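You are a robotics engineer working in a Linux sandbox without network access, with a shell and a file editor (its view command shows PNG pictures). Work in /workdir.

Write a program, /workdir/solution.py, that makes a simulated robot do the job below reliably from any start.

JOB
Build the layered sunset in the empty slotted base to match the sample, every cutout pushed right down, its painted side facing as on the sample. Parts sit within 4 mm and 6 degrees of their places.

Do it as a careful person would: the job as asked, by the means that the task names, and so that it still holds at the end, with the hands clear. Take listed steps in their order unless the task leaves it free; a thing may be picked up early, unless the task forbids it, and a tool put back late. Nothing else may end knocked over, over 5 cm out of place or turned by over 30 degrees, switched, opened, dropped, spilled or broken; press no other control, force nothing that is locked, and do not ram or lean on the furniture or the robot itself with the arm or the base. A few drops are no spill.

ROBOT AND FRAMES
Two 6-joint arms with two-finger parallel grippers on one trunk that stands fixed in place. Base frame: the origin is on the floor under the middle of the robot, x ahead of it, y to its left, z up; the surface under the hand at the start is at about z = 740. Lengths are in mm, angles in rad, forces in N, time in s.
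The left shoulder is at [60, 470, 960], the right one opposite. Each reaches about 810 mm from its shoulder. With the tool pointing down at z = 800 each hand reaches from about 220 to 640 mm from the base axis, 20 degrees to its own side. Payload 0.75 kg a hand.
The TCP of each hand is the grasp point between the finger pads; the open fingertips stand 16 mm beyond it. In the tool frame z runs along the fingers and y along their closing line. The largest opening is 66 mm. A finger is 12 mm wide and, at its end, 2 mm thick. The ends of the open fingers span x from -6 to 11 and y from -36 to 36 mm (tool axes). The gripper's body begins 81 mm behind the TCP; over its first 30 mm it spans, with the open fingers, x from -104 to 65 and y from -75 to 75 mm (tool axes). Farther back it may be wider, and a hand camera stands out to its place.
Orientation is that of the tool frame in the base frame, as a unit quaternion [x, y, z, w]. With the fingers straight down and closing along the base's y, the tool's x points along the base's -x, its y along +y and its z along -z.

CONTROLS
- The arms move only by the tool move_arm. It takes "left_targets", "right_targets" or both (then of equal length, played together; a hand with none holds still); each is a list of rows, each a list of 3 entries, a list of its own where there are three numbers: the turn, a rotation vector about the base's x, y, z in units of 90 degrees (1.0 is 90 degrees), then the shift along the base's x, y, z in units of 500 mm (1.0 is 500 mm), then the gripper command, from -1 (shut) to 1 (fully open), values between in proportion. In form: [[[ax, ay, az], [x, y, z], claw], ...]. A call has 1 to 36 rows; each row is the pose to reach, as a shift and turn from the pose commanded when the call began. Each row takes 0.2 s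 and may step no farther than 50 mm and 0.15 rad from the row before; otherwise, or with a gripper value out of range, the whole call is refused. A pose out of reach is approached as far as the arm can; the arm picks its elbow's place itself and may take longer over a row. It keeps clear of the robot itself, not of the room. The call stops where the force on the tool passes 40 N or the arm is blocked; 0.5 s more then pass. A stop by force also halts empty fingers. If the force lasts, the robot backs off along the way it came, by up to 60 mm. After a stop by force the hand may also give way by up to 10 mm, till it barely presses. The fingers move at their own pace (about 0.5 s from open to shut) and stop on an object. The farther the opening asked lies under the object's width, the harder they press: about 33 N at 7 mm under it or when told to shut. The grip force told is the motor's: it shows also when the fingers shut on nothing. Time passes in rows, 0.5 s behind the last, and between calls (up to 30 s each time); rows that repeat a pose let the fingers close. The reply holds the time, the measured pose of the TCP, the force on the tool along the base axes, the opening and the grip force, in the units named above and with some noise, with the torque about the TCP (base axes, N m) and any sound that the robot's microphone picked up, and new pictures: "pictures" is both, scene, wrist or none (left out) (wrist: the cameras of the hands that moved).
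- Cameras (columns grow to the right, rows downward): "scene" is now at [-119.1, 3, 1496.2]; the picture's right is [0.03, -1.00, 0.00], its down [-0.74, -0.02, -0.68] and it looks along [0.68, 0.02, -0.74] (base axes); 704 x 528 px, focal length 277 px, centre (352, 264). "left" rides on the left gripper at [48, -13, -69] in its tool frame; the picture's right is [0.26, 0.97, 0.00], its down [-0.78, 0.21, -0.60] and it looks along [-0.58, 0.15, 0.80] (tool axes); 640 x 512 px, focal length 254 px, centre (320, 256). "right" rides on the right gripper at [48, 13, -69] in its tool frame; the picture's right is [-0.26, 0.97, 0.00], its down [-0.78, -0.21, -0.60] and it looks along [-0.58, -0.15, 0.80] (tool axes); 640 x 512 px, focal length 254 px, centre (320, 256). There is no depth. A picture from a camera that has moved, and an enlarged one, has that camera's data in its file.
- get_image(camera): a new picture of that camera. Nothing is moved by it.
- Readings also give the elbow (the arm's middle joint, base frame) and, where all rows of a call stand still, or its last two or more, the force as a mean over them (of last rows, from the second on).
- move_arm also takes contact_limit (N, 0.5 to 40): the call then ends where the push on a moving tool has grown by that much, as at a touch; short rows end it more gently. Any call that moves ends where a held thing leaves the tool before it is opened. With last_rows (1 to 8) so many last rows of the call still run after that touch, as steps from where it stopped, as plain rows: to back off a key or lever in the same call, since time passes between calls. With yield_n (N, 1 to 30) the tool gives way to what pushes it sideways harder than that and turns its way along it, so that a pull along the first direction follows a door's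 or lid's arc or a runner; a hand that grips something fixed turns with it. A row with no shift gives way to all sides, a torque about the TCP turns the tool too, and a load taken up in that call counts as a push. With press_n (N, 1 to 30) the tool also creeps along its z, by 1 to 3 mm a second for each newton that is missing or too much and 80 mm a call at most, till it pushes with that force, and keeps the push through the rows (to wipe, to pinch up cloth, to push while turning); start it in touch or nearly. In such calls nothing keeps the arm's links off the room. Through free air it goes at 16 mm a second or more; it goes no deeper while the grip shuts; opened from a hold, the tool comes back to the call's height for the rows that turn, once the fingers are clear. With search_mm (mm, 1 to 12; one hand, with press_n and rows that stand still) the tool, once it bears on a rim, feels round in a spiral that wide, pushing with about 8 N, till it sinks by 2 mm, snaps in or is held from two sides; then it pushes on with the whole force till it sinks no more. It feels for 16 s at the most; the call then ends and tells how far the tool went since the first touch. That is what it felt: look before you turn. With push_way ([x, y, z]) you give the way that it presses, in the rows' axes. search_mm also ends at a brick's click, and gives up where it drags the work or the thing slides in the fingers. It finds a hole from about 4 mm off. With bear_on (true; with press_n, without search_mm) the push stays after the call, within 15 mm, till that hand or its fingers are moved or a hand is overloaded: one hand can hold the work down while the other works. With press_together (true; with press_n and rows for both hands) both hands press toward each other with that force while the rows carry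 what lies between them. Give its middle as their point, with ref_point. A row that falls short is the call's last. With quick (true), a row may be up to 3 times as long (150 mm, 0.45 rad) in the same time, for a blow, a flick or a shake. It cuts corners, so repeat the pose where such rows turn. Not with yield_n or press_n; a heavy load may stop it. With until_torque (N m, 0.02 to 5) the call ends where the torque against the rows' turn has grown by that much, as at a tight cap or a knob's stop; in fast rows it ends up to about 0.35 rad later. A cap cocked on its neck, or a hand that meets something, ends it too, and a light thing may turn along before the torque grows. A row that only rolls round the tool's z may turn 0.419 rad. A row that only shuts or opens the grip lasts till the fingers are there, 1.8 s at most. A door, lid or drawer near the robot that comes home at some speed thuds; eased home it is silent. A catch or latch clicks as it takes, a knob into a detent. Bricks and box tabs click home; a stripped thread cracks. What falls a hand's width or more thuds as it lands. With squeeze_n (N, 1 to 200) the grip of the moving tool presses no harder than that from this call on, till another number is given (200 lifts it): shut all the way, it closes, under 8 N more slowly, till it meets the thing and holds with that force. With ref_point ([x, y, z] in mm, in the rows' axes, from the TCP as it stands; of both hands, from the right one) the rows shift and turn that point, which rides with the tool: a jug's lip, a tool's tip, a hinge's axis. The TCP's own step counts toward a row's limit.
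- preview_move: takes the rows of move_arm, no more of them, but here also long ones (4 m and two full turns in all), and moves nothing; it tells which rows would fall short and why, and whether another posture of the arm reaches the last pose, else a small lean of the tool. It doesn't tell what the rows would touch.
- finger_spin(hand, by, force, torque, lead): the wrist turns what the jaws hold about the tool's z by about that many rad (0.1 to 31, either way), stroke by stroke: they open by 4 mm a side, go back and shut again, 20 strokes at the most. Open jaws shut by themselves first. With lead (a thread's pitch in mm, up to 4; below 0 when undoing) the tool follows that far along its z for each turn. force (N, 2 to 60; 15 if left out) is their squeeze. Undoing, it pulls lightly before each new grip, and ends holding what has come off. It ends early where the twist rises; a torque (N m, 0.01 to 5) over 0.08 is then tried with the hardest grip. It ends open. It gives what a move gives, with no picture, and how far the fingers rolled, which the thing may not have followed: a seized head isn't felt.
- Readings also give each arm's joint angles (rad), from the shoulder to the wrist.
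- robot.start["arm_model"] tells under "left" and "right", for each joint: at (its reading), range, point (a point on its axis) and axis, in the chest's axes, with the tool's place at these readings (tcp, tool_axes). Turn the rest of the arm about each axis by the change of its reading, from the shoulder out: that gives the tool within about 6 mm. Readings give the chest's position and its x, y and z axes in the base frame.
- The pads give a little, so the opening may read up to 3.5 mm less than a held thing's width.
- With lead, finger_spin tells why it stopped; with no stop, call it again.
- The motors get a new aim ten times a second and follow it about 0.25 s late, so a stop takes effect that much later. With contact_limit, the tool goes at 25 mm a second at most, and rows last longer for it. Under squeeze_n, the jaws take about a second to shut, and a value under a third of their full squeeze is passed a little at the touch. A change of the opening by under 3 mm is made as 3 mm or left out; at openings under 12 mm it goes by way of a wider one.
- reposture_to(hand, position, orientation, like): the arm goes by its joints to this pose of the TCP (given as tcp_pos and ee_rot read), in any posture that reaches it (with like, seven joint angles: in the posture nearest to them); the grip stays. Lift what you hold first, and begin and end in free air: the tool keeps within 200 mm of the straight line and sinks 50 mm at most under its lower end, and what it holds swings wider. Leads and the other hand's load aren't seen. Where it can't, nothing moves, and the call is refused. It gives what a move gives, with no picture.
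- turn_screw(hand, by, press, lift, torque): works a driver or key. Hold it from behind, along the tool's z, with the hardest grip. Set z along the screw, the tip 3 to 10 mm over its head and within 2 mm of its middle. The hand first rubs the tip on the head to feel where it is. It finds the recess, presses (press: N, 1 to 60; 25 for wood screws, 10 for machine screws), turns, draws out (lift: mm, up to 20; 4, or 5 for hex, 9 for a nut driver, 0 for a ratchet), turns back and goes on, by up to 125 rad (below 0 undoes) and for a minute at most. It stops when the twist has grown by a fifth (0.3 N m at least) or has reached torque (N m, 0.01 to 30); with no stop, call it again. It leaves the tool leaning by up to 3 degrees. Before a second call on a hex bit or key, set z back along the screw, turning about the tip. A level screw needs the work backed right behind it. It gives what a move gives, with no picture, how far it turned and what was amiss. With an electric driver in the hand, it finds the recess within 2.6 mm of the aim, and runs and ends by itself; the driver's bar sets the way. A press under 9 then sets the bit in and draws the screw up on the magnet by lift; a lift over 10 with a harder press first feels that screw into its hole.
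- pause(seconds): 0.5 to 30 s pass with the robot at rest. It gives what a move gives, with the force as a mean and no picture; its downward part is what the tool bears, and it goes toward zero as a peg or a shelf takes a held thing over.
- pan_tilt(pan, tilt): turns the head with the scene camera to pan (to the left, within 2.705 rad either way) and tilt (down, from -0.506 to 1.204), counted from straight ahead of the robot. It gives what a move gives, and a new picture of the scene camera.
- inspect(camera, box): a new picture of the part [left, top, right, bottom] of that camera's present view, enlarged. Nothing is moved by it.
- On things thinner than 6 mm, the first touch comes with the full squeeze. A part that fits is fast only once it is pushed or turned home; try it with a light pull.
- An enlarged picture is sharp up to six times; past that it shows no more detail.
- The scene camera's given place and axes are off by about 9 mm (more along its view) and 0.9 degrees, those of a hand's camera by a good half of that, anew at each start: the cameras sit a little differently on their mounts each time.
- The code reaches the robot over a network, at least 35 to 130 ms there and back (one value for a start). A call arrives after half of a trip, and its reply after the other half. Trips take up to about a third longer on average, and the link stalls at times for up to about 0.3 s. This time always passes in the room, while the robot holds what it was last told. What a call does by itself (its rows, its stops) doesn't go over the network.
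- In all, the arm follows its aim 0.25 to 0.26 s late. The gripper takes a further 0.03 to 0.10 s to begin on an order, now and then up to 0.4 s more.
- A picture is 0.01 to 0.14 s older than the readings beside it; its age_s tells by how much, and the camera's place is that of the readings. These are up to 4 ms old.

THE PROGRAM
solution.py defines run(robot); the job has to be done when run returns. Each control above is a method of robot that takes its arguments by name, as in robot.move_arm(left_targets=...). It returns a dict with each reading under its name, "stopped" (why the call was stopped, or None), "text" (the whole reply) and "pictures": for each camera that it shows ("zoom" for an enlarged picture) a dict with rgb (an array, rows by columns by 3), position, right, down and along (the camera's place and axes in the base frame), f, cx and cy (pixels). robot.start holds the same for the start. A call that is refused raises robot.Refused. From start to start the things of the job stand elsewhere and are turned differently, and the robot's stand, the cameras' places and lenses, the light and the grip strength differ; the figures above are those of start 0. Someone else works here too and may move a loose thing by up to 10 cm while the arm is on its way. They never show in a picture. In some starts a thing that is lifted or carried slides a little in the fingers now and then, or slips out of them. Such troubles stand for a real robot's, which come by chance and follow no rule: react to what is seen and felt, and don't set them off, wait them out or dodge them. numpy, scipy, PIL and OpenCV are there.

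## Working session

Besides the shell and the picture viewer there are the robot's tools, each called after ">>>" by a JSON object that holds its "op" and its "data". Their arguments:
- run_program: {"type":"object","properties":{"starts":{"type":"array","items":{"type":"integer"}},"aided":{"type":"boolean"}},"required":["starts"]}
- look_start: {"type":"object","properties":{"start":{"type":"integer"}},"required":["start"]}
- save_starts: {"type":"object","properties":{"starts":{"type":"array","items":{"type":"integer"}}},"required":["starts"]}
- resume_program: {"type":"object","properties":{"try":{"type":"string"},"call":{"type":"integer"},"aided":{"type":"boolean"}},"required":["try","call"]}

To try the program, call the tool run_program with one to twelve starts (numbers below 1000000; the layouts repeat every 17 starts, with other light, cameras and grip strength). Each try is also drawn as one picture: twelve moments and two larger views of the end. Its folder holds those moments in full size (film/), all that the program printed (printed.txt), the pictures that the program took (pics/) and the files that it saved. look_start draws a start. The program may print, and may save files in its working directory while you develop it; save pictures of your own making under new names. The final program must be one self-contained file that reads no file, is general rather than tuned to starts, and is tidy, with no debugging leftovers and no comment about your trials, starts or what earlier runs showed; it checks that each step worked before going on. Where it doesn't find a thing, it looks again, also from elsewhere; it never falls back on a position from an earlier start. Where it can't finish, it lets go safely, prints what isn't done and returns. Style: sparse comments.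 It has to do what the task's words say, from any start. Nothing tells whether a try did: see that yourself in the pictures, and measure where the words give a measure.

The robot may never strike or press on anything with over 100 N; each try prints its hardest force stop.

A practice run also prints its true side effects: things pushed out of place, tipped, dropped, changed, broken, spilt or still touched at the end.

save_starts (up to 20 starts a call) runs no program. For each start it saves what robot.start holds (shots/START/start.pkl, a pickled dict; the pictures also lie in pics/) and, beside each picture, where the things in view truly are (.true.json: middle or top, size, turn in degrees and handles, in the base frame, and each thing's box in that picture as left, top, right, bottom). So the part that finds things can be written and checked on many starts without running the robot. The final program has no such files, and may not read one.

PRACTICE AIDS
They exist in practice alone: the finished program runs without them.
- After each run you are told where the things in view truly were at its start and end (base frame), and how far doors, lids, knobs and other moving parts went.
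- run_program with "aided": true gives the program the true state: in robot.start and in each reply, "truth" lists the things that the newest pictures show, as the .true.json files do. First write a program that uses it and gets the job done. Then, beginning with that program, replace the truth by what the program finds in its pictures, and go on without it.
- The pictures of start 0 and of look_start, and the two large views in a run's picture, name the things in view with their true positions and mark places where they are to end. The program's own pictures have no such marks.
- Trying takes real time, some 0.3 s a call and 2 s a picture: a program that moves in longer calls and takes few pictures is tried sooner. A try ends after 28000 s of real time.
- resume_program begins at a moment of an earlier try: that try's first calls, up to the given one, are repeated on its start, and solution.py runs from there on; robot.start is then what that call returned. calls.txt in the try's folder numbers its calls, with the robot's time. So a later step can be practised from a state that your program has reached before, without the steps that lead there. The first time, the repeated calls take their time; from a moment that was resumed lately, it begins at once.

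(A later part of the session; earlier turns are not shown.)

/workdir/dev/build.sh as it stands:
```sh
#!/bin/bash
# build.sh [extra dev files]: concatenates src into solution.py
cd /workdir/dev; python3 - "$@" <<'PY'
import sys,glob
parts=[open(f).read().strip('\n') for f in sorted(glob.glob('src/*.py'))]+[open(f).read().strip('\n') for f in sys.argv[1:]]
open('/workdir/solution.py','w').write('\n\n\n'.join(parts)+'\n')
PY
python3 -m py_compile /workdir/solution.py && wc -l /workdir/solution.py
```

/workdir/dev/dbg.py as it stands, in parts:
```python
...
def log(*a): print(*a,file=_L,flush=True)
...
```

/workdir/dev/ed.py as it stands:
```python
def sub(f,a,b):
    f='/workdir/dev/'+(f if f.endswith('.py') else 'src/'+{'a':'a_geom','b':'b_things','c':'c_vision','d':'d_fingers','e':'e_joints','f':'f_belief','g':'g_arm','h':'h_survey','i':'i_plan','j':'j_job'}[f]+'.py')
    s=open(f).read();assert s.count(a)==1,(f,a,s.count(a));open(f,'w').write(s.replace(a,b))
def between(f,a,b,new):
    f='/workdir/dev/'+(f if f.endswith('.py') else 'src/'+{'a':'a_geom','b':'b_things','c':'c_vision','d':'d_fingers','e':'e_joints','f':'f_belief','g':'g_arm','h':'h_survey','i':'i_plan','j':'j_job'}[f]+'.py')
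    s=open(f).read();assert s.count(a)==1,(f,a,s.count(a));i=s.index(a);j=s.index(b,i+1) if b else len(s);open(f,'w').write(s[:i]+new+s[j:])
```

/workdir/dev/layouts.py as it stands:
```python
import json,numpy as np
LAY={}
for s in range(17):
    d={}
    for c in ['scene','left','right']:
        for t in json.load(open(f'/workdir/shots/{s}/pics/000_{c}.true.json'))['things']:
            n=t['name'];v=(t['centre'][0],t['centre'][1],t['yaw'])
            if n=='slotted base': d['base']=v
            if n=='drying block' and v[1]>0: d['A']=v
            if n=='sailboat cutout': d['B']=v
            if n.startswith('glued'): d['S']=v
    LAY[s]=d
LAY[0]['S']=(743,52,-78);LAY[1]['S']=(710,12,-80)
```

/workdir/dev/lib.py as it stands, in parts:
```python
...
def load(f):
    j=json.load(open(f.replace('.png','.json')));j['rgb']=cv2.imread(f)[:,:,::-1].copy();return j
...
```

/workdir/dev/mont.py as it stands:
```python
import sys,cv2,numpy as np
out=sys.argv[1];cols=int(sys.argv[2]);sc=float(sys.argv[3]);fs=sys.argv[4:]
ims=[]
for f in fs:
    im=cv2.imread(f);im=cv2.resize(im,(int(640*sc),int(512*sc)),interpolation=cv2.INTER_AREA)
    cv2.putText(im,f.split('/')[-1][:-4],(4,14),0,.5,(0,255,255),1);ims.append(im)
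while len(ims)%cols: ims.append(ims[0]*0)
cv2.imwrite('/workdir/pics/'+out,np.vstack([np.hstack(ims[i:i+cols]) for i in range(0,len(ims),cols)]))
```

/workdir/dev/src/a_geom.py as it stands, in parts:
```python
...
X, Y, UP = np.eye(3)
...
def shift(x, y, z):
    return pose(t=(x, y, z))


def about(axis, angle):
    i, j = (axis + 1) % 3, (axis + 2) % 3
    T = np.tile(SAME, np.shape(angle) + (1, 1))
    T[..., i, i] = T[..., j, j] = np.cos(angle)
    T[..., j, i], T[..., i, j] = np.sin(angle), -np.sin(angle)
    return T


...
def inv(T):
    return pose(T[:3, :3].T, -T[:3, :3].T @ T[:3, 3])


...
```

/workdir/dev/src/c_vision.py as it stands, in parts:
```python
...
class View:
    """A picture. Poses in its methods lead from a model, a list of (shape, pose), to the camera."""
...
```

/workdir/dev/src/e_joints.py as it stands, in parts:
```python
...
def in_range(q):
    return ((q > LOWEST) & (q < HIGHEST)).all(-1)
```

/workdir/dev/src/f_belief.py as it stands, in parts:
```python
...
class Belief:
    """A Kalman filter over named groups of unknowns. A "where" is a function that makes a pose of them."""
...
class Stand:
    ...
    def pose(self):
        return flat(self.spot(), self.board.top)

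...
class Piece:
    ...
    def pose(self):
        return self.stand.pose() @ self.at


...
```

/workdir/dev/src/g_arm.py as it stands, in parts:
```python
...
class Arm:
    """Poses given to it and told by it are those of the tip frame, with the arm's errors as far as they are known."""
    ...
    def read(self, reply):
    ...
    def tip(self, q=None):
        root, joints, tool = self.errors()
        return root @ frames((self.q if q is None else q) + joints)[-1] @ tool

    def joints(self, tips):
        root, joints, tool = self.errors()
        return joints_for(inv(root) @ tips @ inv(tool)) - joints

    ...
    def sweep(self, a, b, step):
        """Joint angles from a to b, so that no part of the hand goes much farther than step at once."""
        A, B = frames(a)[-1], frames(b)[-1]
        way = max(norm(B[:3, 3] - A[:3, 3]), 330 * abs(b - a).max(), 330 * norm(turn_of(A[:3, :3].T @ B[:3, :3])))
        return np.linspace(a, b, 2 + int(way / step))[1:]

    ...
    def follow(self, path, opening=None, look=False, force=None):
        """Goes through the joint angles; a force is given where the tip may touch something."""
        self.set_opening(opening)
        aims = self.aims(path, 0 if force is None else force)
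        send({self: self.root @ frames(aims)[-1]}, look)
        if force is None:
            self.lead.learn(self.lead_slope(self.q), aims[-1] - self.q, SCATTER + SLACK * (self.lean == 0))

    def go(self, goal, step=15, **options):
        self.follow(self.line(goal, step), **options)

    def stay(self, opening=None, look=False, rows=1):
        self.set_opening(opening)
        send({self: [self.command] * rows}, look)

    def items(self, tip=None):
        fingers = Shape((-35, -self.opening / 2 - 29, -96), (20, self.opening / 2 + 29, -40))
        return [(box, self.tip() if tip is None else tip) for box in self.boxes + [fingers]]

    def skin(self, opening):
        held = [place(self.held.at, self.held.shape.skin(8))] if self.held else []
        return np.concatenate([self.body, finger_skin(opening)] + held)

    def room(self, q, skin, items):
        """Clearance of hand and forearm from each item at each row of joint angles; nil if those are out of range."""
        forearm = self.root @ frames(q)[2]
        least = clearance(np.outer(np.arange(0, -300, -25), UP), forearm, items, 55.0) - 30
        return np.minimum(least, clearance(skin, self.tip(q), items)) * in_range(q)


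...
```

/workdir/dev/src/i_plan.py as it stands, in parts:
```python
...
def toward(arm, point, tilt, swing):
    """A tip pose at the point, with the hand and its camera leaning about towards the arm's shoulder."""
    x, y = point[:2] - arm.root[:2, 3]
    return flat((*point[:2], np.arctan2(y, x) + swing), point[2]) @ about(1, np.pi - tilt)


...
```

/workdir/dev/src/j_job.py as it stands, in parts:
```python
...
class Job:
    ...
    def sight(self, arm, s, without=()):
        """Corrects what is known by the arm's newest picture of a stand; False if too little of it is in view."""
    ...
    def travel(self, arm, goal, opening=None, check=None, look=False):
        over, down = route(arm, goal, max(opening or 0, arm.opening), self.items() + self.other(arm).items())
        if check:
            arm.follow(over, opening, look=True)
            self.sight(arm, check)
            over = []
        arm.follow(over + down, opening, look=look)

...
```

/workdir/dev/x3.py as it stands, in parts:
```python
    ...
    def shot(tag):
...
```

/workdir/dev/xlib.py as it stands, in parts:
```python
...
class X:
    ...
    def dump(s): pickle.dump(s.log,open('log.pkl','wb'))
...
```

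>>> {"op": "run_program", "data": {"starts": [0], "aided": true}}

```text
start 0: the program ran to its end; ended at 178 s after 50 calls; force stops 0; side effects: bay boat is still touched; picture: runs/022_start0/film.png
truly, at the start (base frame, mm): slotted base middle [442.0, -63.0, 752.0], turned -15.0 degrees; sky panel middle [484.0, 275.0, 828.0], turned -96.0 degrees; lighthouse cutout middle [439.0, 375.0, 793.0], turned -96.0 degrees; cloud cutout middle [430.0, 291.0, 804.0], turned -96.0 degrees; tall pine cutout middle [420.0, 196.0, 791.0], turned -96.0 degrees; hill cutout middle [380.0, 341.0, 773.0], turned -96.0 degrees; short pine cutout middle [366.0, 207.0, 779.0], turned -96.0 degrees; mountain cutout middle [550.0, -345.0, 788.0], turned -87.0 degrees; sun cutout middle [490.0, -258.0, 804.0], turned -87.0 degrees; sailboat cutout middle [495.0, -348.0, 788.0], turned -87.0 degrees; cloud cutout middle [499.0, -437.0, 804.0], turned -87.0 degrees; wave cutout middle [440.0, -350.0, 763.0], turned -87.0 degrees; drying block middle [429.0, 281.0, 750.0], turned -96.0 degrees; drying block middle [495.0, -348.0, 750.0], turned -87.0 degrees
truly, at the end (base frame, mm): slotted base middle [342.0, -44.0, 752.0], turned -44.0 degrees; sky panel middle [484.0, 275.0, 828.0], turned -96.0 degrees; lighthouse cutout middle [439.0, 375.0, 793.0], turned -96.0 degrees; cloud cutout middle [430.0, 291.0, 804.0], turned -96.0 degrees; tall pine cutout middle [420.0, 196.0, 791.0], turned -96.0 degrees; hill cutout middle [380.0, 341.0, 773.0], turned -96.0 degrees; short pine cutout middle [366.0, 207.0, 779.0], turned -96.0 degrees; mountain cutout middle [549.0, -345.0, 788.0], turned -87.0 degrees; sun cutout middle [490.0, -258.0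, 804.0], turned -87.0 degrees; sailboat cutout middle [254.0, -463.0, 1074.0], turned 0.0 degrees; cloud cutout middle [499.0, -437.0, 804.0], turned -87.0 degrees; wave cutout middle [440.0, -350.0, 763.0], turned -87.0 degrees; drying block middle [495.0, -348.0, 750.0], turned -87.0 degrees; drying block middle [429.0, 281.0, 750.0], turned -96.0 degrees
Looking again: the left arm has no clear way
Looking again: the left arm has no clear way
Looking again: the left arm has no clear way
calls 50 cpu 36 placed 0
```

```bash
cd /workdir/dev; python3 - <<'E'
from ed import *
between('x3.py',"    for d in range(60,200,10):","    def shot(tag):","""    for d,h,tilt,sw in itertools.product(range(70,260,20),(30,60),(0.7,0.4),(0,.5,-.5)):
        g=toward(o,p+inw*d+h*UP,tilt,0)@about(2,sw)
        if o.room(o.joints(g[None]),o.skin(40),self.items()+arm.items()).min()>12:
            try: self.travel(o,g,40,look=True);break
            except Trouble: pass
    self.sight(o,s);log('OBS d',d,h,tilt,sw)
""")
E
./build.sh dbg.py x3.py
```

```text
1601 /workdir/solution.py
```

>>> {"op": "run_program", "data": {"starts": [0], "aided": true}}

```text
start 0: the program ran to its end; ended at 185 s after 103 calls; force stops 0; side effects: bay boat is still touched; picture: runs/023_start0/film.png
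truly, at the start (base frame, mm): slotted base middle [442.0, -63.0, 752.0], turned -15.0 degrees; sky panel middle [484.0, 275.0, 828.0], turned -96.0 degrees; lighthouse cutout middle [439.0, 375.0, 793.0], turned -96.0 degrees; cloud cutout middle [430.0, 291.0, 804.0], turned -96.0 degrees; tall pine cutout middle [420.0, 196.0, 791.0], turned -96.0 degrees; hill cutout middle [380.0, 341.0, 773.0], turned -96.0 degrees; short pine cutout middle [366.0, 207.0, 779.0], turned -96.0 degrees; mountain cutout middle [550.0, -345.0, 788.0], turned -87.0 degrees; sun cutout middle [490.0, -258.0, 804.0], turned -87.0 degrees; sailboat cutout middle [495.0, -348.0, 788.0], turned -87.0 degrees; cloud cutout middle [499.0, -437.0, 804.0], turned -87.0 degrees; wave cutout middle [440.0, -350.0, 763.0], turned -87.0 degrees; drying block middle [429.0, 281.0, 750.0], turned -96.0 degrees; drying block middle [495.0, -348.0, 750.0], turned -87.0 degrees
truly, at the end (base frame, mm): slotted base middle [344.0, -44.0, 752.0], turned -44.0 degrees; sky panel middle [484.0, 275.0, 828.0], turned -96.0 degrees; cloud cutout middle [430.0, 291.0, 804.0], turned -96.0 degrees; hill cutout middle [380.0, 341.0, 773.0], turned -96.0 degrees; mountain cutout middle [548.0, -345.0, 788.0], turned -87.0 degrees; sun cutout middle [489.0, -258.0, 804.0], turned -87.0 degrees; sailboat cutout middle [343.0, -85.0, 822.0], turned -44.0 degrees; cloud cutout middle [498.0, -438.0, 804.0], turned -87.0 degrees; wave cutout middle [439.0, -350.0, 763.0], turned -87.0 degrees; drying block middle [429.0, 281.0, 750.0], turned -96.0 degrees; drying block middle [493.0, -348.0, 750.0], turned -87.0 degrees; glued sunset sample middle [743.0, 52.0, 862.0], turned -78.0 degrees
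```

```bash
cd /workdir/dev; grep -E "SHOT|OBS|INSERT|FETCH|FINGERS" ../runs/023_start0/log.txt | cut -c1-260; cd ../runs/023_start0; python3 ../../dev/mont.py t.png 4 0.6 y0h_r.png y0p_r.png y1h_r.png y1p_r.png y0h_l.png y0p_l.png y1h_l.png y1p_l.png
```

```text
FINGERS 0.91 [-1.6  2.4 -1.6  0.4  0.  -0. ]
FINGERS 0.86 [ 6.1 -1.8 -2.7 -0.2  0.2 -0.1]
FETCH sailboat right hold [ 1.  0. 47.] z [0.05, 0.0, -1.0] D 455 cpu 17
OBS d 130 30 0.4 0.5
SHOT 0h [[-1.1, -1.4, 3.6]] [-1.1 -1.4 17.6 -0.2  0.1 -0. ] [('slotted base', [344.0, -44.0, 752.0], -44.0, 0), ('sailboat cutout', [342.0, -82.0, 810.0], -44.0, 0)]
SHOT 0p [[-1.1, -1.5, -0.6]] [-1.1 -1.3 13.4 -0.7  0.1  0. ] [('slotted base', [344.0, -44.0, 752.0], -44.0, 0), ('sailboat cutout', [342.0, -82.0, 806.0], -44.0, 1)]
SHOT 1h [[-0.7, -1.0, 2.2]] [-0.7 -1.1 16.2  0.1  0.   0. ] [('slotted base', [344.0, -44.0, 752.0], -44.0, 0), ('sailboat cutout', [342.0, -82.0, 809.0], -44.0, 0)]
SHOT 1p [[-0.4, -0.2, -5.0]] [-0.4 -0.2  9.   0.1 -0.1  0.2] [('slotted base', [344.0, -44.0, 752.0], -44.0, 0), ('sailboat cutout', [343.0, -82.0, 802.0], -44.0, 0)]
SHOT 2h [[-0.4, -1.5, 1.8]] [-0.4 -1.4 15.8 -0.4  0.2 -0.1] [('slotted base', [344.0, -44.0, 752.0], -44.0, 0), ('sailboat cutout', [342.0, -83.0, 808.0], -44.0, 1)]
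SHOT 2p [[-0.4, -0.5, -5.6]] [-0.4 -0.4  8.4 -0.4  0.2 -0.1] [('slotted base', [344.0, -44.0, 752.0], -44.0, 0), ('sailboat cutout', [343.0, -82.0, 801.0], -44.0, 0)]
SHOT 3h [[0.3, -2.3, 2.5]] [ 0.3 -2.3 16.5 -0.   0.1  0.1] [('slotted base', [344.0, -44.0, 752.0], -44.0, 0), ('sailboat cutout', [342.0, -84.0, 809.0], -44.0, 0)]
SHOT 3p [[0.1, -1.6, -0.7]] [ 0.1 -1.4 13.3 -0.6  0.2  0.1] [('slotted base', [344.0, -44.0, 752.0], -44.0, 0), ('sailboat cutout', [342.0, -83.0, 806.0], -44.0, 1)]
```

View /workdir/pics/t.png

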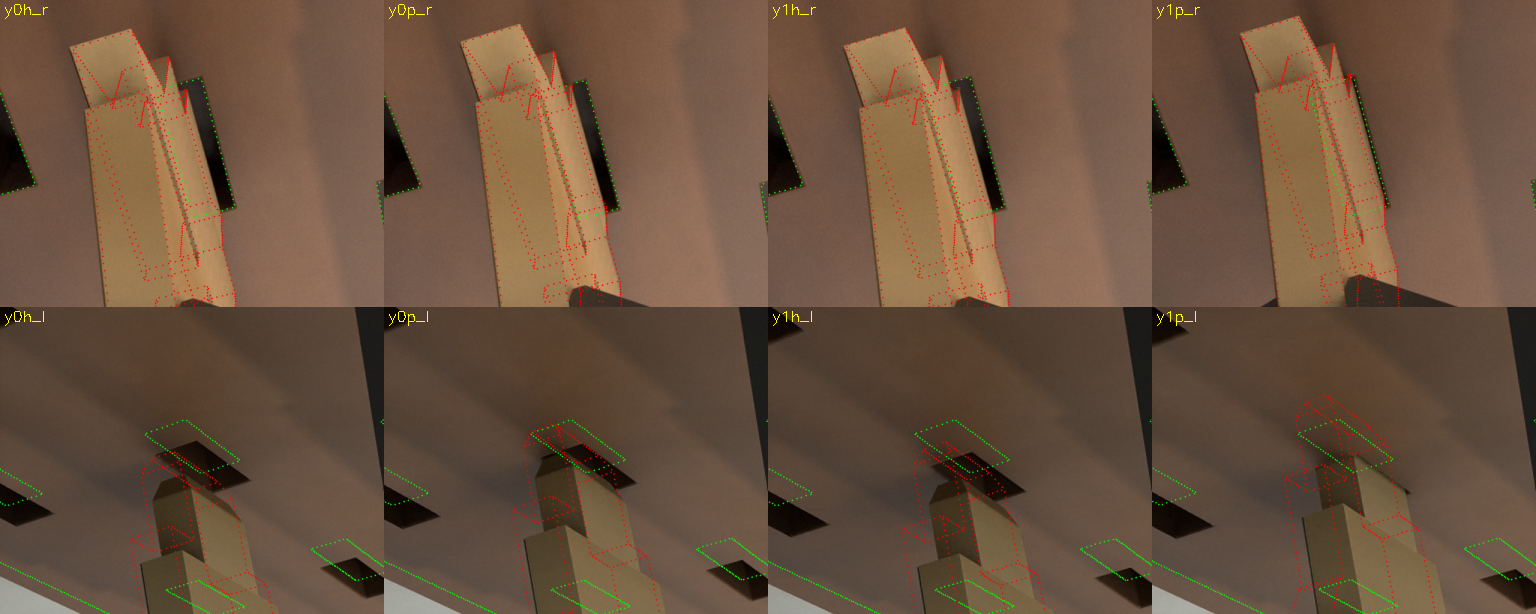

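```bash
cd /workdir/dev; sed -n '/^OBS/,$p' ../runs/023_start0/log.txt | grep -v "piece\|scores" | cut -c1-150 | head -70; python3 - <<'E'
from lib import *
D=pickle.load(open('../runs/023_start0/moves.pkl','rb'))
for a,b in zip(D,D[1:]):
    if a[0]>48 and abs(a[2]-b[2]).max()<1e-6 and a[1]==b[1]: print(a[0],b[0],((b[3]-a[3])*1e3).round(1))
E
```

```text
OBS d 130 30 0.4 0.5
  #38 r n3 miss [3.1 0.1 0.7] [-6  3 -8  1  2 -3] [ 0  1  1 -1 -1  1] 
  #39 r n3 miss [ 1.6 -2.9 -0.5] [-5 -5 10 -3 -7  3] [ 0  1  1 -1 -1  1] 
  #40 r n3 miss [ 1.7 -2.  -0.6] [-5 -2  5 -1 -5  5] [ 0  1  1  0 -1  1] 
  #41 r n3 miss [ 1.8 -0.5 -1.1] [-4  2  0  1 -5 -4] [ 0  1  1  0 -1  1] 
  #42 r n3 miss [ 1.2 -0.7  1.6] [-2 -4  2 -3 -1  4] [ 0  1  1 -1 -1  1] 
  #43 r n3 miss [-0.5  0.6  0.9] [ 1 -1 -1  1  2  1] [ 0  1  1  0 -1  1] 
   #44 sight base 1.00 n269 [-0.2 -0.1  0.   0.  -0.1  0. ]
   #44 TAB [[-1.1, -1.4, 3.6]] [-0.2  0.1 -0. ] w 5.3 F [0.9, 0.8, 2.3]
SHOT 0h [[-1.1, -1.4, 3.6]] [-1.1 -1.4 17.6 -0.2  0.1 -0. ] [('slotted base', [344.0, -44.0, 752.0], -44.0, 0), ('sailboat cutout', [342.0, -82.0, 810
   #49 sight base 1.00 n260 [ 0.3  0.2  0.2 -0.  -0.   0. ]
   #49 TAB [[-1.1, -1.5, -0.6]] [-0.7  0.1  0. ] w 5.3 F [1.1, 0.4, 9.8]
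SHOT 0p [[-1.1, -1.5, -0.6]] [-1.1 -1.3 13.4 -0.7  0.1  0. ] [('slotted base', [344.0, -44.0, 752.0], -44.0, 0), ('sailboat cutout', [342.0, -82.0, 80
  #54 r n2 miss [-1.6 -2.3  1.8] [ 1 -8  7 -3  6  4] [ 0 -1 -1 -1  1  0] 
   #54 sight base 1.00 n262 [-0.3 -0.1  0.  -0.   0.  -0. ]
   #54 TAB [[0.9, -2.7, 15.7]] [-0.  -0.2 -0. ] w 5.3 F [0.7, 1.8, -2.1]
  #55 r n3 miss [-0.9 -0.4 -0.5] [  1  -5  12   0 -12   2] [ 0  1  1  0 -1  1] 
  #56 r n3 miss [0.5 0.7 0.7] [ 1  2 -6 -2  5  0] [ 0  1  1  0 -1  1] 
  #57 r n3 miss [-0.1  0.4 -0.2] [ 1  3 -5  0  5  1] [ 0  1  1  0 -1  1] 
   #58 sight base 1.00 n270 [-0.1 -0.1  0.1 -0.  -0.   0. ]
   #58 TAB [[-0.7, -1.0, 2.2]] [0.1 0.  0. ] w 5.3 F [0.2, 0.0, 0.9]
SHOT 1h [[-0.7, -1.0, 2.2]] [-0.7 -1.1 16.2  0.1  0.   0. ] [('slotted base', [344.0, -44.0, 752.0], -44.0, 0), ('sailboat cutout', [342.0, -82.0, 809
   #63 sight base 1.00 n261 [-0.1  0.  -0.2  0.  -0.  -0. ]
   #63 TAB [[-0.4, -0.2, -5.0]] [ 0.1 -0.1  0.2] w 5.3 F [0.7, 0.4, 1.5]
SHOT 1p [[-0.4, -0.2, -5.0]] [-0.4 -0.2  9.   0.1 -0.1  0.2] [('slotted base', [344.0, -44.0, 752.0], -44.0, 0), ('sailboat cutout', [343.0, -82.0, 80
  #68 r n3 miss [-2.7 -2.8  0.2] [ 2 -9 15 -1 -2  3] [ 0 -1 -1  1  1  0] 
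   #68 sight base 1.00 n266 [-0.  -0.6  0.2 -0.   0.  -0.1]
   #68 TAB [[0.2, -2.6, 13.9]] [ 0.6 -0.1  0. ] w 5.3 F [-0.4, 0.3, -2.9]
  #69 r n3 miss [-0.5  0.6 -0.9] [ 1  2 -1  1  0  1] [ 0  1  1  0 -1  1] 
  #70 r n3 miss [-1.4 -0.4 -0.8] [ 3  1  2 -2  2  2] [ 0  1  1 -1 -1  1] 
  #71 r n3 miss [-1.3  0.4  0.1] [ 2 -3  5  2 -5 -1] [ 0  1  1  0 -1  1] 
  #72 r n3 miss [-0.8 -1.1  2.1] [ 1 -9  8 -3 -1 -1] [ 0  1  1  0 -1  0] 
  #73 r n3 miss [-0.9  0.4  0.5] [ 1 -4  6  3 -6  2] [ 0  1  1  0 -1  1] 
  #74 r n3 miss [-0.9 -0.1  0.6] [ 1 -1 -1  1  5  1] [ 0  1  1  0 -1  1] 
  #75 r n3 miss [ 0.2  0.2 -1. ] [-1  2  0  2 -3  1] [ 0  1  1  0 -1  1] 
   #76 sight base 1.00 n268 [ 0.1 -0.2 -0.2  0.  -0.  -0. ]
   #76 TAB [[-0.4, -1.5, 1.8]] [-0.4  0.2 -0.1] w 5.3 F [0.2, 0.4, 1.7]
SHOT 2h [[-0.4, -1.5, 1.8]] [-0.4 -1.4 15.8 -0.4  0.2 -0.1] [('slotted base', [344.0, -44.0, 752.0], -44.0, 0), ('sailboat cutout', [342.0, -83.0, 808
   #81 sight base 1.00 n262 [ 0. -0. -0. -0.  0. -0.]
   #81 TAB [[-0.4, -0.5, -5.6]] [-0.4  0.2 -0.1] w 5.3 F [1.4, 1.0, 1.6]
SHOT 2p [[-0.4, -0.5, -5.6]] [-0.4 -0.4  8.4 -0.4  0.2 -0.1] [('slotted base', [344.0, -44.0, 752.0], -44.0, 0), ('sailboat cutout', [343.0, -82.0, 80
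  #86 r n3 miss [-0.7 -2.6  0.4] [-1 -5  8 -2  2 -1] [ 1 -1 -1  0  1  0] 
   #86 sight base 1.00 n261 [-0.2 -0.1  0.1 -0.  -0.  -0. ]
   #86 TAB [[1.7, -2.4, 14.3]] [-0.  -0.2  0.1] w 5.3 F [1.1, -0.1, -2.2]
  #87 r n3 miss [ 0.9 -0.8  0.9] [-2  0 -4  0  7  0] [ 0  1  1  0 -1  1] 
  #88 r n3 miss [ 1.  -0.6 -0.9] [-2  2 -1 -2 -1 -1] [ 0  1  1  0 -1  0] 
  #89 r n3 miss [ 1.8  0.1 -1. ] [-1  5 -6 -4  1  0] [ 0  1  1  0 -1  1] 
  #90 r n3 miss [ 0.  -1.   0.9] [-2 -6  6  1 -3  1] [ 0  1  1  0 -1  1] 
  #91 r n3 miss [-0.1 -2.  -1.2] [-2 -4 11 -1 -8  5] [ 0  1  1 -1 -1  1] 
  #92 r n3 miss [-0.1 -1.1 -0.2] [ -1  -6  11   0 -10  -2] [ 0  1  1  0 -1  1] 
   #93 sight base 1.00 n268 [ 0.1 -0.1  0.1  0.  -0.  -0. ]
   #93 TAB [[0.3, -2.3, 2.5]] [-0.   0.1  0.1] w 5.3 F [0.5, 0.2, 1.6]
SHOT 3h [[0.3, -2.3, 2.5]] [ 0.3 -2.3 16.5 -0.   0.1  0.1] [('slotted base', [344.0, -44.0, 752.0], -44.0, 0), ('sailboat cutout', [342.0, -84.0, 809.
   #98 sight base 1.00 n259 [-0.1  0.  -0.2  0.  -0.   0. ]
   #98 TAB [[0.1, -1.6, -0.7]] [-0.6  0.2  0.1] w 5.3 F [0.8, 0.4, 11.8]
SHOT 3p [[0.1, -1.6, -0.7]] [ 0.1 -1.4 13.3 -0.6  0.2  0.1] [('slotted base', [344.0, -44.0, 752.0], -44.0, 0), ('sailboat cutout', [342.0, -83.0, 806
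  #103 r n2 miss [-0.7 -3.1  1.6] [-2 -9 10 -2  2  0] [ 1 -1 -1 -1  1  1] 
   #103 sight base 1.00 n262 [-0.2 -0.1  0.1 -0.   0.  -0. ]
   #103 TAB [[1.9, -2.5, 15.5]] [ 0.1 -0.1 -0.1] w 5.3 F [2.5, 1.0, -2.4]
57 58 [ 1.3 -4.   9.  -0.1 -5.7  0.2]
75 76 [ 0.5 -2.1  5.3  0.7 -0.8  0.2]
92 93 [ 0.5 -3.   6.   1.  -1.4  0.2]
```

```bash
cd /workdir/dev; cat > x4.py <<'E'
def run(robot):
    b=Belief();arms=[Arm(robot,n,b) for n in('left','right')]
    for arm in arms[::-1]:
        s=arm.side
        T=toward(arm,np.array([345,s*85,960.]),0.05,0)@about(2,0.5)
        arm.go(T,25)
        for trial in range(8):
            arm.follow([arm.joints(shift(0,0,h)@T) for h in(11,11,0)])
            out=['%s end %s'%(arm.name[0],(arm.tip()-T)[:3,3])];q=arm.q
            for what in ('p','p','s','s','p') if trial%2 else ('s','s','p','p','s'):
                if what=='p': arm.read(robot.pause(seconds=0.7))
                else: arm.stay()
                out.append(what+str(((arm.q-q)*1e3).round().astype(int)).replace('  ',' '));q=arm.q
            print(*out,(arm.tip()-T)[:3,3])
        arm.go(shift(250,470*s,1090)@about(1,np.pi),25)
    print(arm.reply['text'])
E
./build.sh dbg.py x4.py
```

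```text
1571 /workdir/solution.py
```

>>> {"op": "run_program", "data": {"starts": [0], "aided": true}}

```text
start 0: the program ran to its end; ended at 127 s after 100 calls; force stops 0; side effects: none; picture: runs/024_start0/film.png
truly, at the start (base frame, mm): slotted base middle [442.0, -63.0, 752.0], turned -15.0 degrees; sky panel middle [484.0, 275.0, 828.0], turned -96.0 degrees; lighthouse cutout middle [439.0, 375.0, 793.0], turned -96.0 degrees; cloud cutout middle [430.0, 291.0, 804.0], turned -96.0 degrees; tall pine cutout middle [420.0, 196.0, 791.0], turned -96.0 degrees; hill cutout middle [380.0, 341.0, 773.0], turned -96.0 degrees; short pine cutout middle [366.0, 207.0, 779.0], turned -96.0 degrees; mountain cutout middle [550.0, -345.0, 788.0], turned -87.0 degrees; sun cutout middle [490.0, -258.0, 804.0], turned -87.0 degrees; sailboat cutout middle [495.0, -348.0, 788.0], turned -87.0 degrees; cloud cutout middle [499.0, -437.0, 804.0], turned -87.0 degrees; wave cutout middle [440.0, -350.0, 763.0], turned -87.0 degrees; drying block middle [429.0, 281.0, 750.0], turned -96.0 degrees; drying block middle [495.0, -348.0, 750.0], turned -87.0 degrees
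truly, at the end (base frame, mm): slotted base middle [442.0, -63.0, 752.0], turned -15.0 degrees; sky panel middle [484.0, 275.0, 828.0], turned -96.0 degrees; lighthouse cutout middle [439.0, 375.0, 793.0], turned -96.0 degrees; cloud cutout middle [430.0, 291.0, 804.0], turned -96.0 degrees; tall pine cutout middle [420.0, 196.0, 791.0], turned -96.0 degrees; hill cutout middle [380.0, 341.0, 773.0], turned -96.0 degrees; short pine cutout middle [366.0, 207.0, 779.0], turned -96.0 degrees; mountain cutout middle [550.0, -345.0, 788.0], turned -87.0 degrees; sun cutout middle [490.0, -258.0, 804.0], turned -87.0 degrees; sailboat cutout middle [495.0, -348.0, 788.0], turned -87.0 degrees; cloud cutout middle [499.0, -437.0, 804.0], turned -87.0 degrees; wave cutout middle [440.0, -350.0, 763.0], turned -87.0 degrees; drying block middle [429.0, 281.0, 750.0], turned -96.0 degrees
1 0 -1 0] s[ 0 0 1 0 -1 0] p[-1 1 -1 1 2 -1] p[ 0 1 -1 -2 1 0] s[0 0 1 0 0 0] [-1.1 -0.9 -2.9]
r end [0.4 1.  2. ] p[0 1 0 1 1 0] p[ 0 0 0 0 -1 0] s[ 0 0 1 0 -1 0] s[ 0 1 -1 1 1 -1] p[ 0 0 1 0 -1 0] [-0.2  1.   0.7]
r end [-1.9  0.1 -0.9] s[ 0 2 -2 0 4 0] s[ 0 0 1 0 -1 0] p[ 0 0 1 0 -1 0] p[0 0 0 0 0 0] s[0 0 0 0 0 0] [-2.1 -0.1 -1.6]
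r end [-1.3  1.7  1.2] p[ 0 2 -1 0 3 2] p[-1 -1 2 0 -1 -1] s[ 0 0 1 0 -1 0] s[-1 1 -1 1 1 -1] p[ 1 -2 3 -1 -3 1] [-1.4  1.1 -0.1]
r end [0. 2. 0.] s[ 0 2 -2 0 3 0] s[ 0 0 1 0 -1 0] p[ 0 -1 2 0 -1 0] p[ 0 2 -2 0 3 0] s[0 0 0 0 0 0] [-0.2  1.5 -1.2]
r end [-0.9  1.5 -1.4] p[ 0 0 1 0 -1 0] p[ 0 0 1 0 -1 0] s[0 0 1 0 0 0] s[ 0 -1 1 0 -1 0] p[ 0 0 1 0 -1 0] [-1.   0.9 -2.1]
l end [ 2.  -0.9 -0.2] s[ 0 0 1 0 -1 0] s[ 0 1 -1 0 2 0] p[ 0 -1 3 0 -2 0] p[ 0 0 1 0 -1 0] s[-1 2 -2 2 3 -1] [ 1.4 -0.3 -1.2]
l end [1.  0.5 0. ] p[ 1 0 2 -2 -2 1] p[-1 1 -2 2 3 1] s[0 0 0 0 0 0] s[0 0 0 0 0 0] p[ 0 0 1 0 -1 0] [ 1.1  0.8 -0.8]
l end [ 0.3  0.9 -1.2] s[-1 1 -1 2 2 0] s[ 0 0 1 0 -1 0] p[ 0 0 1 0 -1 0] p[ 0 0 1 0 -1 0] s[ 1 -1 1 -2 -1 0] [ 0.1  1.3 -2.2]
l end [1.3 0.4 0.4] p[ 0 0 2 0 -2 0] p[ 0 -2 3 0 -2 0] s[ 0 1 -1 0 2 -1] s[0 0 1 0 0 0] p[ 0 0 1 0 -1 0] [ 0.7  1.  -0.7]
l end [-0.1  1.7 -0.6] s[-1 1 -2 2 3 0] s[0 0 0 0 0 0] p[0 0 0 0 0 0] p[0 0 1 0 0 0] s[0 0 0 0 0 0] [-0.3  1.9 -1.1]
l end [0.4 0.9 0.3] p[ 0 0 2 0 -2 0] p[-1 0 0 2 0 -1] s[ 0 0 1 0 -1 0] s[ 1 1 -1 -2 1 1] p[-1 -1 2 0 -1 -1] [-0.1  1.1 -1. ]
l end [ 1.2 -1.6  0.2] s[ 0 0 1 0 -1 0] s[ 0 0 1 0 -1 0] p[ 0 0 0 2 2 -1] p[ 1 -1 2 -2 -2 1] s[ 0 0 1 0 -1 0] [ 0.7 -1.  -0.8]
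l end [ 0.6  0.5 -0.3] p[ 0 0 2 0 -1 1] p[-1 -1 2 0 -1 -1] s[ 0 0 1 0 -1 0] s[ 0 1 -1 0 2 -1] p[ 0 0 0 0 -1 3] [ 0.   0.7 -1.4]
clock: 126.8
left_tcp_pos: [248.9, 471.8, 1112.6]
left_ee_rot: [0.003, 1.0, 0.004, 0.005]
left_force: [-0.1, -1.2, -2.7]
left_ft_torque: [0.0, -0.08, 0.1]
left_gripper_width: 66.0
left_grip_force: 0.1
left_joint angles: [-0.002, -0.548, 0.0, 1.901, -0.009, 1.782, -0.01]
left_elbow: [-45.9, 470.0, 1246.9]
right_tcp_pos: [249.5, -470.1, 1118.1]
right_ee_rot: [0.001, 1.0, 0.005, 0.011]
right_force: [1.2, 0.8, -0.9]
right_ft_torque: [0.03, 0.02, -0.03]
right_gripper_width: 66.0
right_grip_force: 0.0
right_joint angles: [-0.01, -0.55, 0.0, 1.883, 0.01, 1.787, -0.009]
right_elbow: [-45.9, -469.0, 1247.1]
left joints allow a turn about the tool's z of: [2.967, -2.967]
chest position: [0.0, 0.1, 960.1]
chest axes: [[1.0, 0.0, 0.0], [0.0, 1.0, 0.0], [0.0, 0.0, 1.0]]
head pan, tilt: [0.033, 0.829]
```

```bash
cd /workdir/dev; head -c 700 ../runs/023_start0/calls.txt; ls ../runs/023_start0/pics | head -5; cat ../runs/023_start0/pics/$(ls ../runs/023_start0/pics | grep json | sed -n 9p) | head -c 900; python3 - <<'E'
from lib import *
for k in range(0,17):
    S=pickle.load(open(f'/workdir/shots/{k}/start.pkl','rb'))
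    o=[]
    for n in ('left','right'):
        T=pose(Rotation.from_quat(S[n+'_ee_rot']).as_matrix(),S[n+'_tcp_pos']);M=inv(T)@View(S['pictures'][n]).camera
        o.append(M[:3,3])
    print(k,*o)
E
```

```text
1 3.5 s move_arm
2 7.2 s move_arm
3 8.3 s pan_tilt
4 17.6 s move_arm
5 21.7 s move_arm
6 25.1 s move_arm
7 29.3 s move_arm
8 35.0 s move_arm
9 38.9 s move_arm
10 43.0 s move_arm
11 46.2 s move_arm
12 50.3 s move_arm
13 58.1 s move_arm
14 61.2 s move_arm
15 64.6 s move_arm
16 67.7 s move_arm
17 69.4 s move_arm
18 70.9 s move_arm
19 72.8 s move_arm
20 74.5 s move_arm
21 76.8 s move_arm
22 79.8 s move_arm
23 82.9 s move_arm
24 85.5 s move_arm
25 88.0 s move_arm
26 89.7 s move_arm
27 97.4 s move_arm
28 103.3 s move_arm
29 105.9 s move_arm
30 107.7 s move_arm
31 109.1 s move_arm
32 110.2 s move_arm
33 111.7 s move_arm
34 113.7 s move_arm
35 118.7 s move_arm
36 121.5 s move_arm
37 128.2 s move_arm000_left.json
000_left.png
000_right.json
000_right.png
000_scene.json
{"position": [335.6, -123.2, 1023.5], "right": [0.1398, 0.9729, 0.1841], "down": [0.6847, -0.2293, 0.6917], "along": [0.7153, 0.0295, -0.6982], "f": 254.0, "cx": 320.0, "cy": 256.0, "age_s": 0.05}0 [ 47.05 -13.32 -68.35] [ 49.35  13.84 -69.68]
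1 [ 48.06 -13.14 -68.76] [ 46.55  13.54 -69.56]
2 [ 47.79 -12.18 -68.83] [ 49.85  12.24 -67.56]
3 [ 47.45 -11.99 -68.55] [ 48.41  11.07 -69.71]
4 [ 47.84 -11.9  -68.78] [ 47.42  11.39 -69.37]
5 [ 48.33 -12.46 -68.6 ] [ 45.96  12.07 -69.81]
6 [ 48.13 -12.84 -68.85] [ 47.66  13.79 -69.42]
7 [ 47.36 -11.78 -68.74] [ 48.11  10.93 -69.54]
8 [ 48.26 -12.58 -68.65] [ 46.19  13.11 -69.79]
9 [ 47.12 -12.36 -68.8 ] [ 49.62  11.4  -69.45]
10 [ 48.21 -11.95 -68.46] [ 46.4   11.22 -69.37]
11 [ 47.35 -12.15 -68.86] [ 47.68  11.44 -69.5 ]
12 [ 48.2  -12.5  -68.87] [ 43.95  12.14 -66.33]
13 [ 47.11 -12.48 -68.44] [ 50.86  12.79 -68.59]
14 [ 47.34 -13.09 -68.76] [ 48.5   13.33 -69.68]
15 [ 47.88 -13.32 -68.71] [ 48.16  13.85 -69.45]
16 [ 47.39 -12.48 -68.85] [ 48.19  11.44 -69.34]
```

```bash
cd /workdir/dev; cat > x4.py <<'E'
def run(robot):
    b=Belief();arms=[Arm(robot,n,b) for n in('left','right')];rng=np.random.default_rng(1);D=[]
    def rec(arm,r):
        n=arm.name;D.append((n,pose(Rotation.from_quat(r[n+'_ee_rot']).as_matrix(),r[n+'_tcp_pos']),View(r['pictures'][n]).camera,r[n+'_joint angles'],arm.opening,arm.root))
    for arm in arms: rec(arm,robot.start)
    for arm in arms[::-1]:
        s=arm.side
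        for trial in range(16):
            T=toward(arm,np.array([rng.uniform(280,440),s*rng.uniform(60,500),rng.uniform(950,1020)]),rng.uniform(0,.5),0)@about(2,rng.uniform(-2,2))
            if not in_range(arm.joints(T)): continue
            arm.follow(arm.sweep(arm.q,arm.joints(T),40),rng.choice([8,17,66]),look=True);rec(arm,arm.reply)
            if trial%5==0: arm.stay(look=True);rec(arm,arm.reply)
        arm.follow(arm.sweep(arm.q,arm.joints(shift(250,470*s,1090)@about(1,np.pi)),40))
    pickle.dump(D,open('x.pkl','wb'))
E
./build.sh dbg.py x4.py
```

```text
1569 /workdir/solution.py
```

>>> {"op": "run_program", "data": {"starts": [0,12], "aided": true}}

```text
start 0: the program ran to its end; ended at 112 s after 42 calls; force stops 0; side effects: none; picture: runs/025_start0/film.png
truly, at the start (base frame, mm): slotted base middle [442.0, -63.0, 752.0], turned -15.0 degrees; sky panel middle [484.0, 275.0, 828.0], turned -96.0 degrees; lighthouse cutout middle [439.0, 375.0, 793.0], turned -96.0 degrees; cloud cutout middle [430.0, 291.0, 804.0], turned -96.0 degrees; tall pine cutout middle [420.0, 196.0, 791.0], turned -96.0 degrees; hill cutout middle [380.0, 341.0, 773.0], turned -96.0 degrees; short pine cutout middle [366.0, 207.0, 779.0], turned -96.0 degrees; mountain cutout middle [550.0, -345.0, 788.0], turned -87.0 degrees; sun cutout middle [490.0, -258.0, 804.0], turned -87.0 degrees; sailboat cutout middle [495.0, -348.0, 788.0], turned -87.0 degrees; cloud cutout middle [499.0, -437.0, 804.0], turned -87.0 degrees; wave cutout middle [440.0, -350.0, 763.0], turned -87.0 degrees; drying block middle [429.0, 281.0, 750.0], turned -96.0 degrees; drying block middle [495.0, -348.0, 750.0], turned -87.0 degrees
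truly, at the end (base frame, mm): slotted base middle [442.0, -63.0, 752.0], turned -15.0 degrees; sky panel middle [484.0, 275.0, 828.0], turned -96.0 degrees; lighthouse cutout middle [439.0, 375.0, 793.0], turned -96.0 degrees; cloud cutout middle [430.0, 291.0, 804.0], turned -96.0 degrees; tall pine cutout middle [420.0, 196.0, 791.0], turned -96.0 degrees; hill cutout middle [380.0, 341.0, 773.0], turned -96.0 degrees; short pine cutout middle [366.0, 207.0, 779.0], turned -96.0 degrees; mountain cutout middle [550.0, -345.0, 788.0], turned -87.0 degrees; sun cutout middle [490.0, -258.0, 804.0], turned -87.0 degrees; sailboat cutout middle [495.0, -348.0, 788.0], turned -87.0 degrees; cloud cutout middle [499.0, -437.0, 804.0], turned -87.0 degrees; wave cutout middle [440.0, -350.0, 763.0], turned -87.0 degrees; drying block middle [429.0, 281.0, 750.0], turned -96.0 degrees; drying block middle [495.0, -348.0, 750.0], turned -87.0 degrees

start 12: the program ran to its end; ended at 108 s after 42 calls; force stops 0; side effects: none; picture: runs/025_start12/film.png
truly, at the start (base frame, mm): slotted base middle [345.0, 44.0, 752.0], turned -170.0 degrees; sky panel middle [363.0, 348.0, 828.0], turned -73.0 degrees; lighthouse cutout middle [282.0, 423.0, 793.0], turned -73.0 degrees; cloud cutout middle [307.0, 341.0, 804.0], turned -73.0 degrees; tall pine cutout middle [335.0, 250.0, 791.0], turned -73.0 degrees; hill cutout middle [242.0, 368.0, 773.0], turned -73.0 degrees; short pine cutout middle [281.0, 239.0, 779.0], turned -73.0 degrees; mountain cutout middle [476.0, -299.0, 788.0], turned -106.0 degrees; sun cutout middle [449.0, -197.0, 804.0], turned -106.0 degrees; sailboat cutout middle [424.0, -283.0, 788.0], turned -106.0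 degrees; cloud cutout middle [399.0, -370.0, 804.0], turned -106.0 degrees; wave cutout middle [371.0, -268.0, 763.0], turned -106.0 degrees; drying block middle [310.0, 332.0, 750.0], turned -73.0 degrees; drying block middle [424.0, -283.0, 750.0], turned -106.0 degrees; glued sunset sample middle [631.0, 139.0, 862.0], turned -102.0 degrees
truly, at the end (base frame, mm): slotted base middle [345.0, 44.0, 752.0], turned -170.0 degrees; sky panel middle [363.0, 348.0, 828.0], turned -73.0 degrees; lighthouse cutout middle [282.0, 423.0, 793.0], turned -73.0 degrees; cloud cutout middle [307.0, 341.0, 804.0], turned -73.0 degrees; tall pine cutout middle [335.0, 250.0, 791.0], turned -73.0 degrees; hill cutout middle [242.0, 368.0, 773.0], turned -73.0 degrees; short pine cutout middle [281.0, 239.0, 779.0], turned -73.0 degrees; mountain cutout middle [476.0, -299.0, 788.0], turned -106.0 degrees; sun cutout middle [449.0, -197.0, 804.0], turned -106.0 degrees; sailboat cutout middle [424.0, -283.0, 788.0], turned -106.0 degrees; cloud cutout middle [399.0, -370.0, 804.0], turned -106.0 degrees; wave cutout middle [371.0, -268.0, 763.0], turned -106.0 degrees; drying block middle [310.0, 332.0, 750.0], turned -73.0 degrees; drying block middle [424.0, -283.0, 750.0], turned -106.0 degrees
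```

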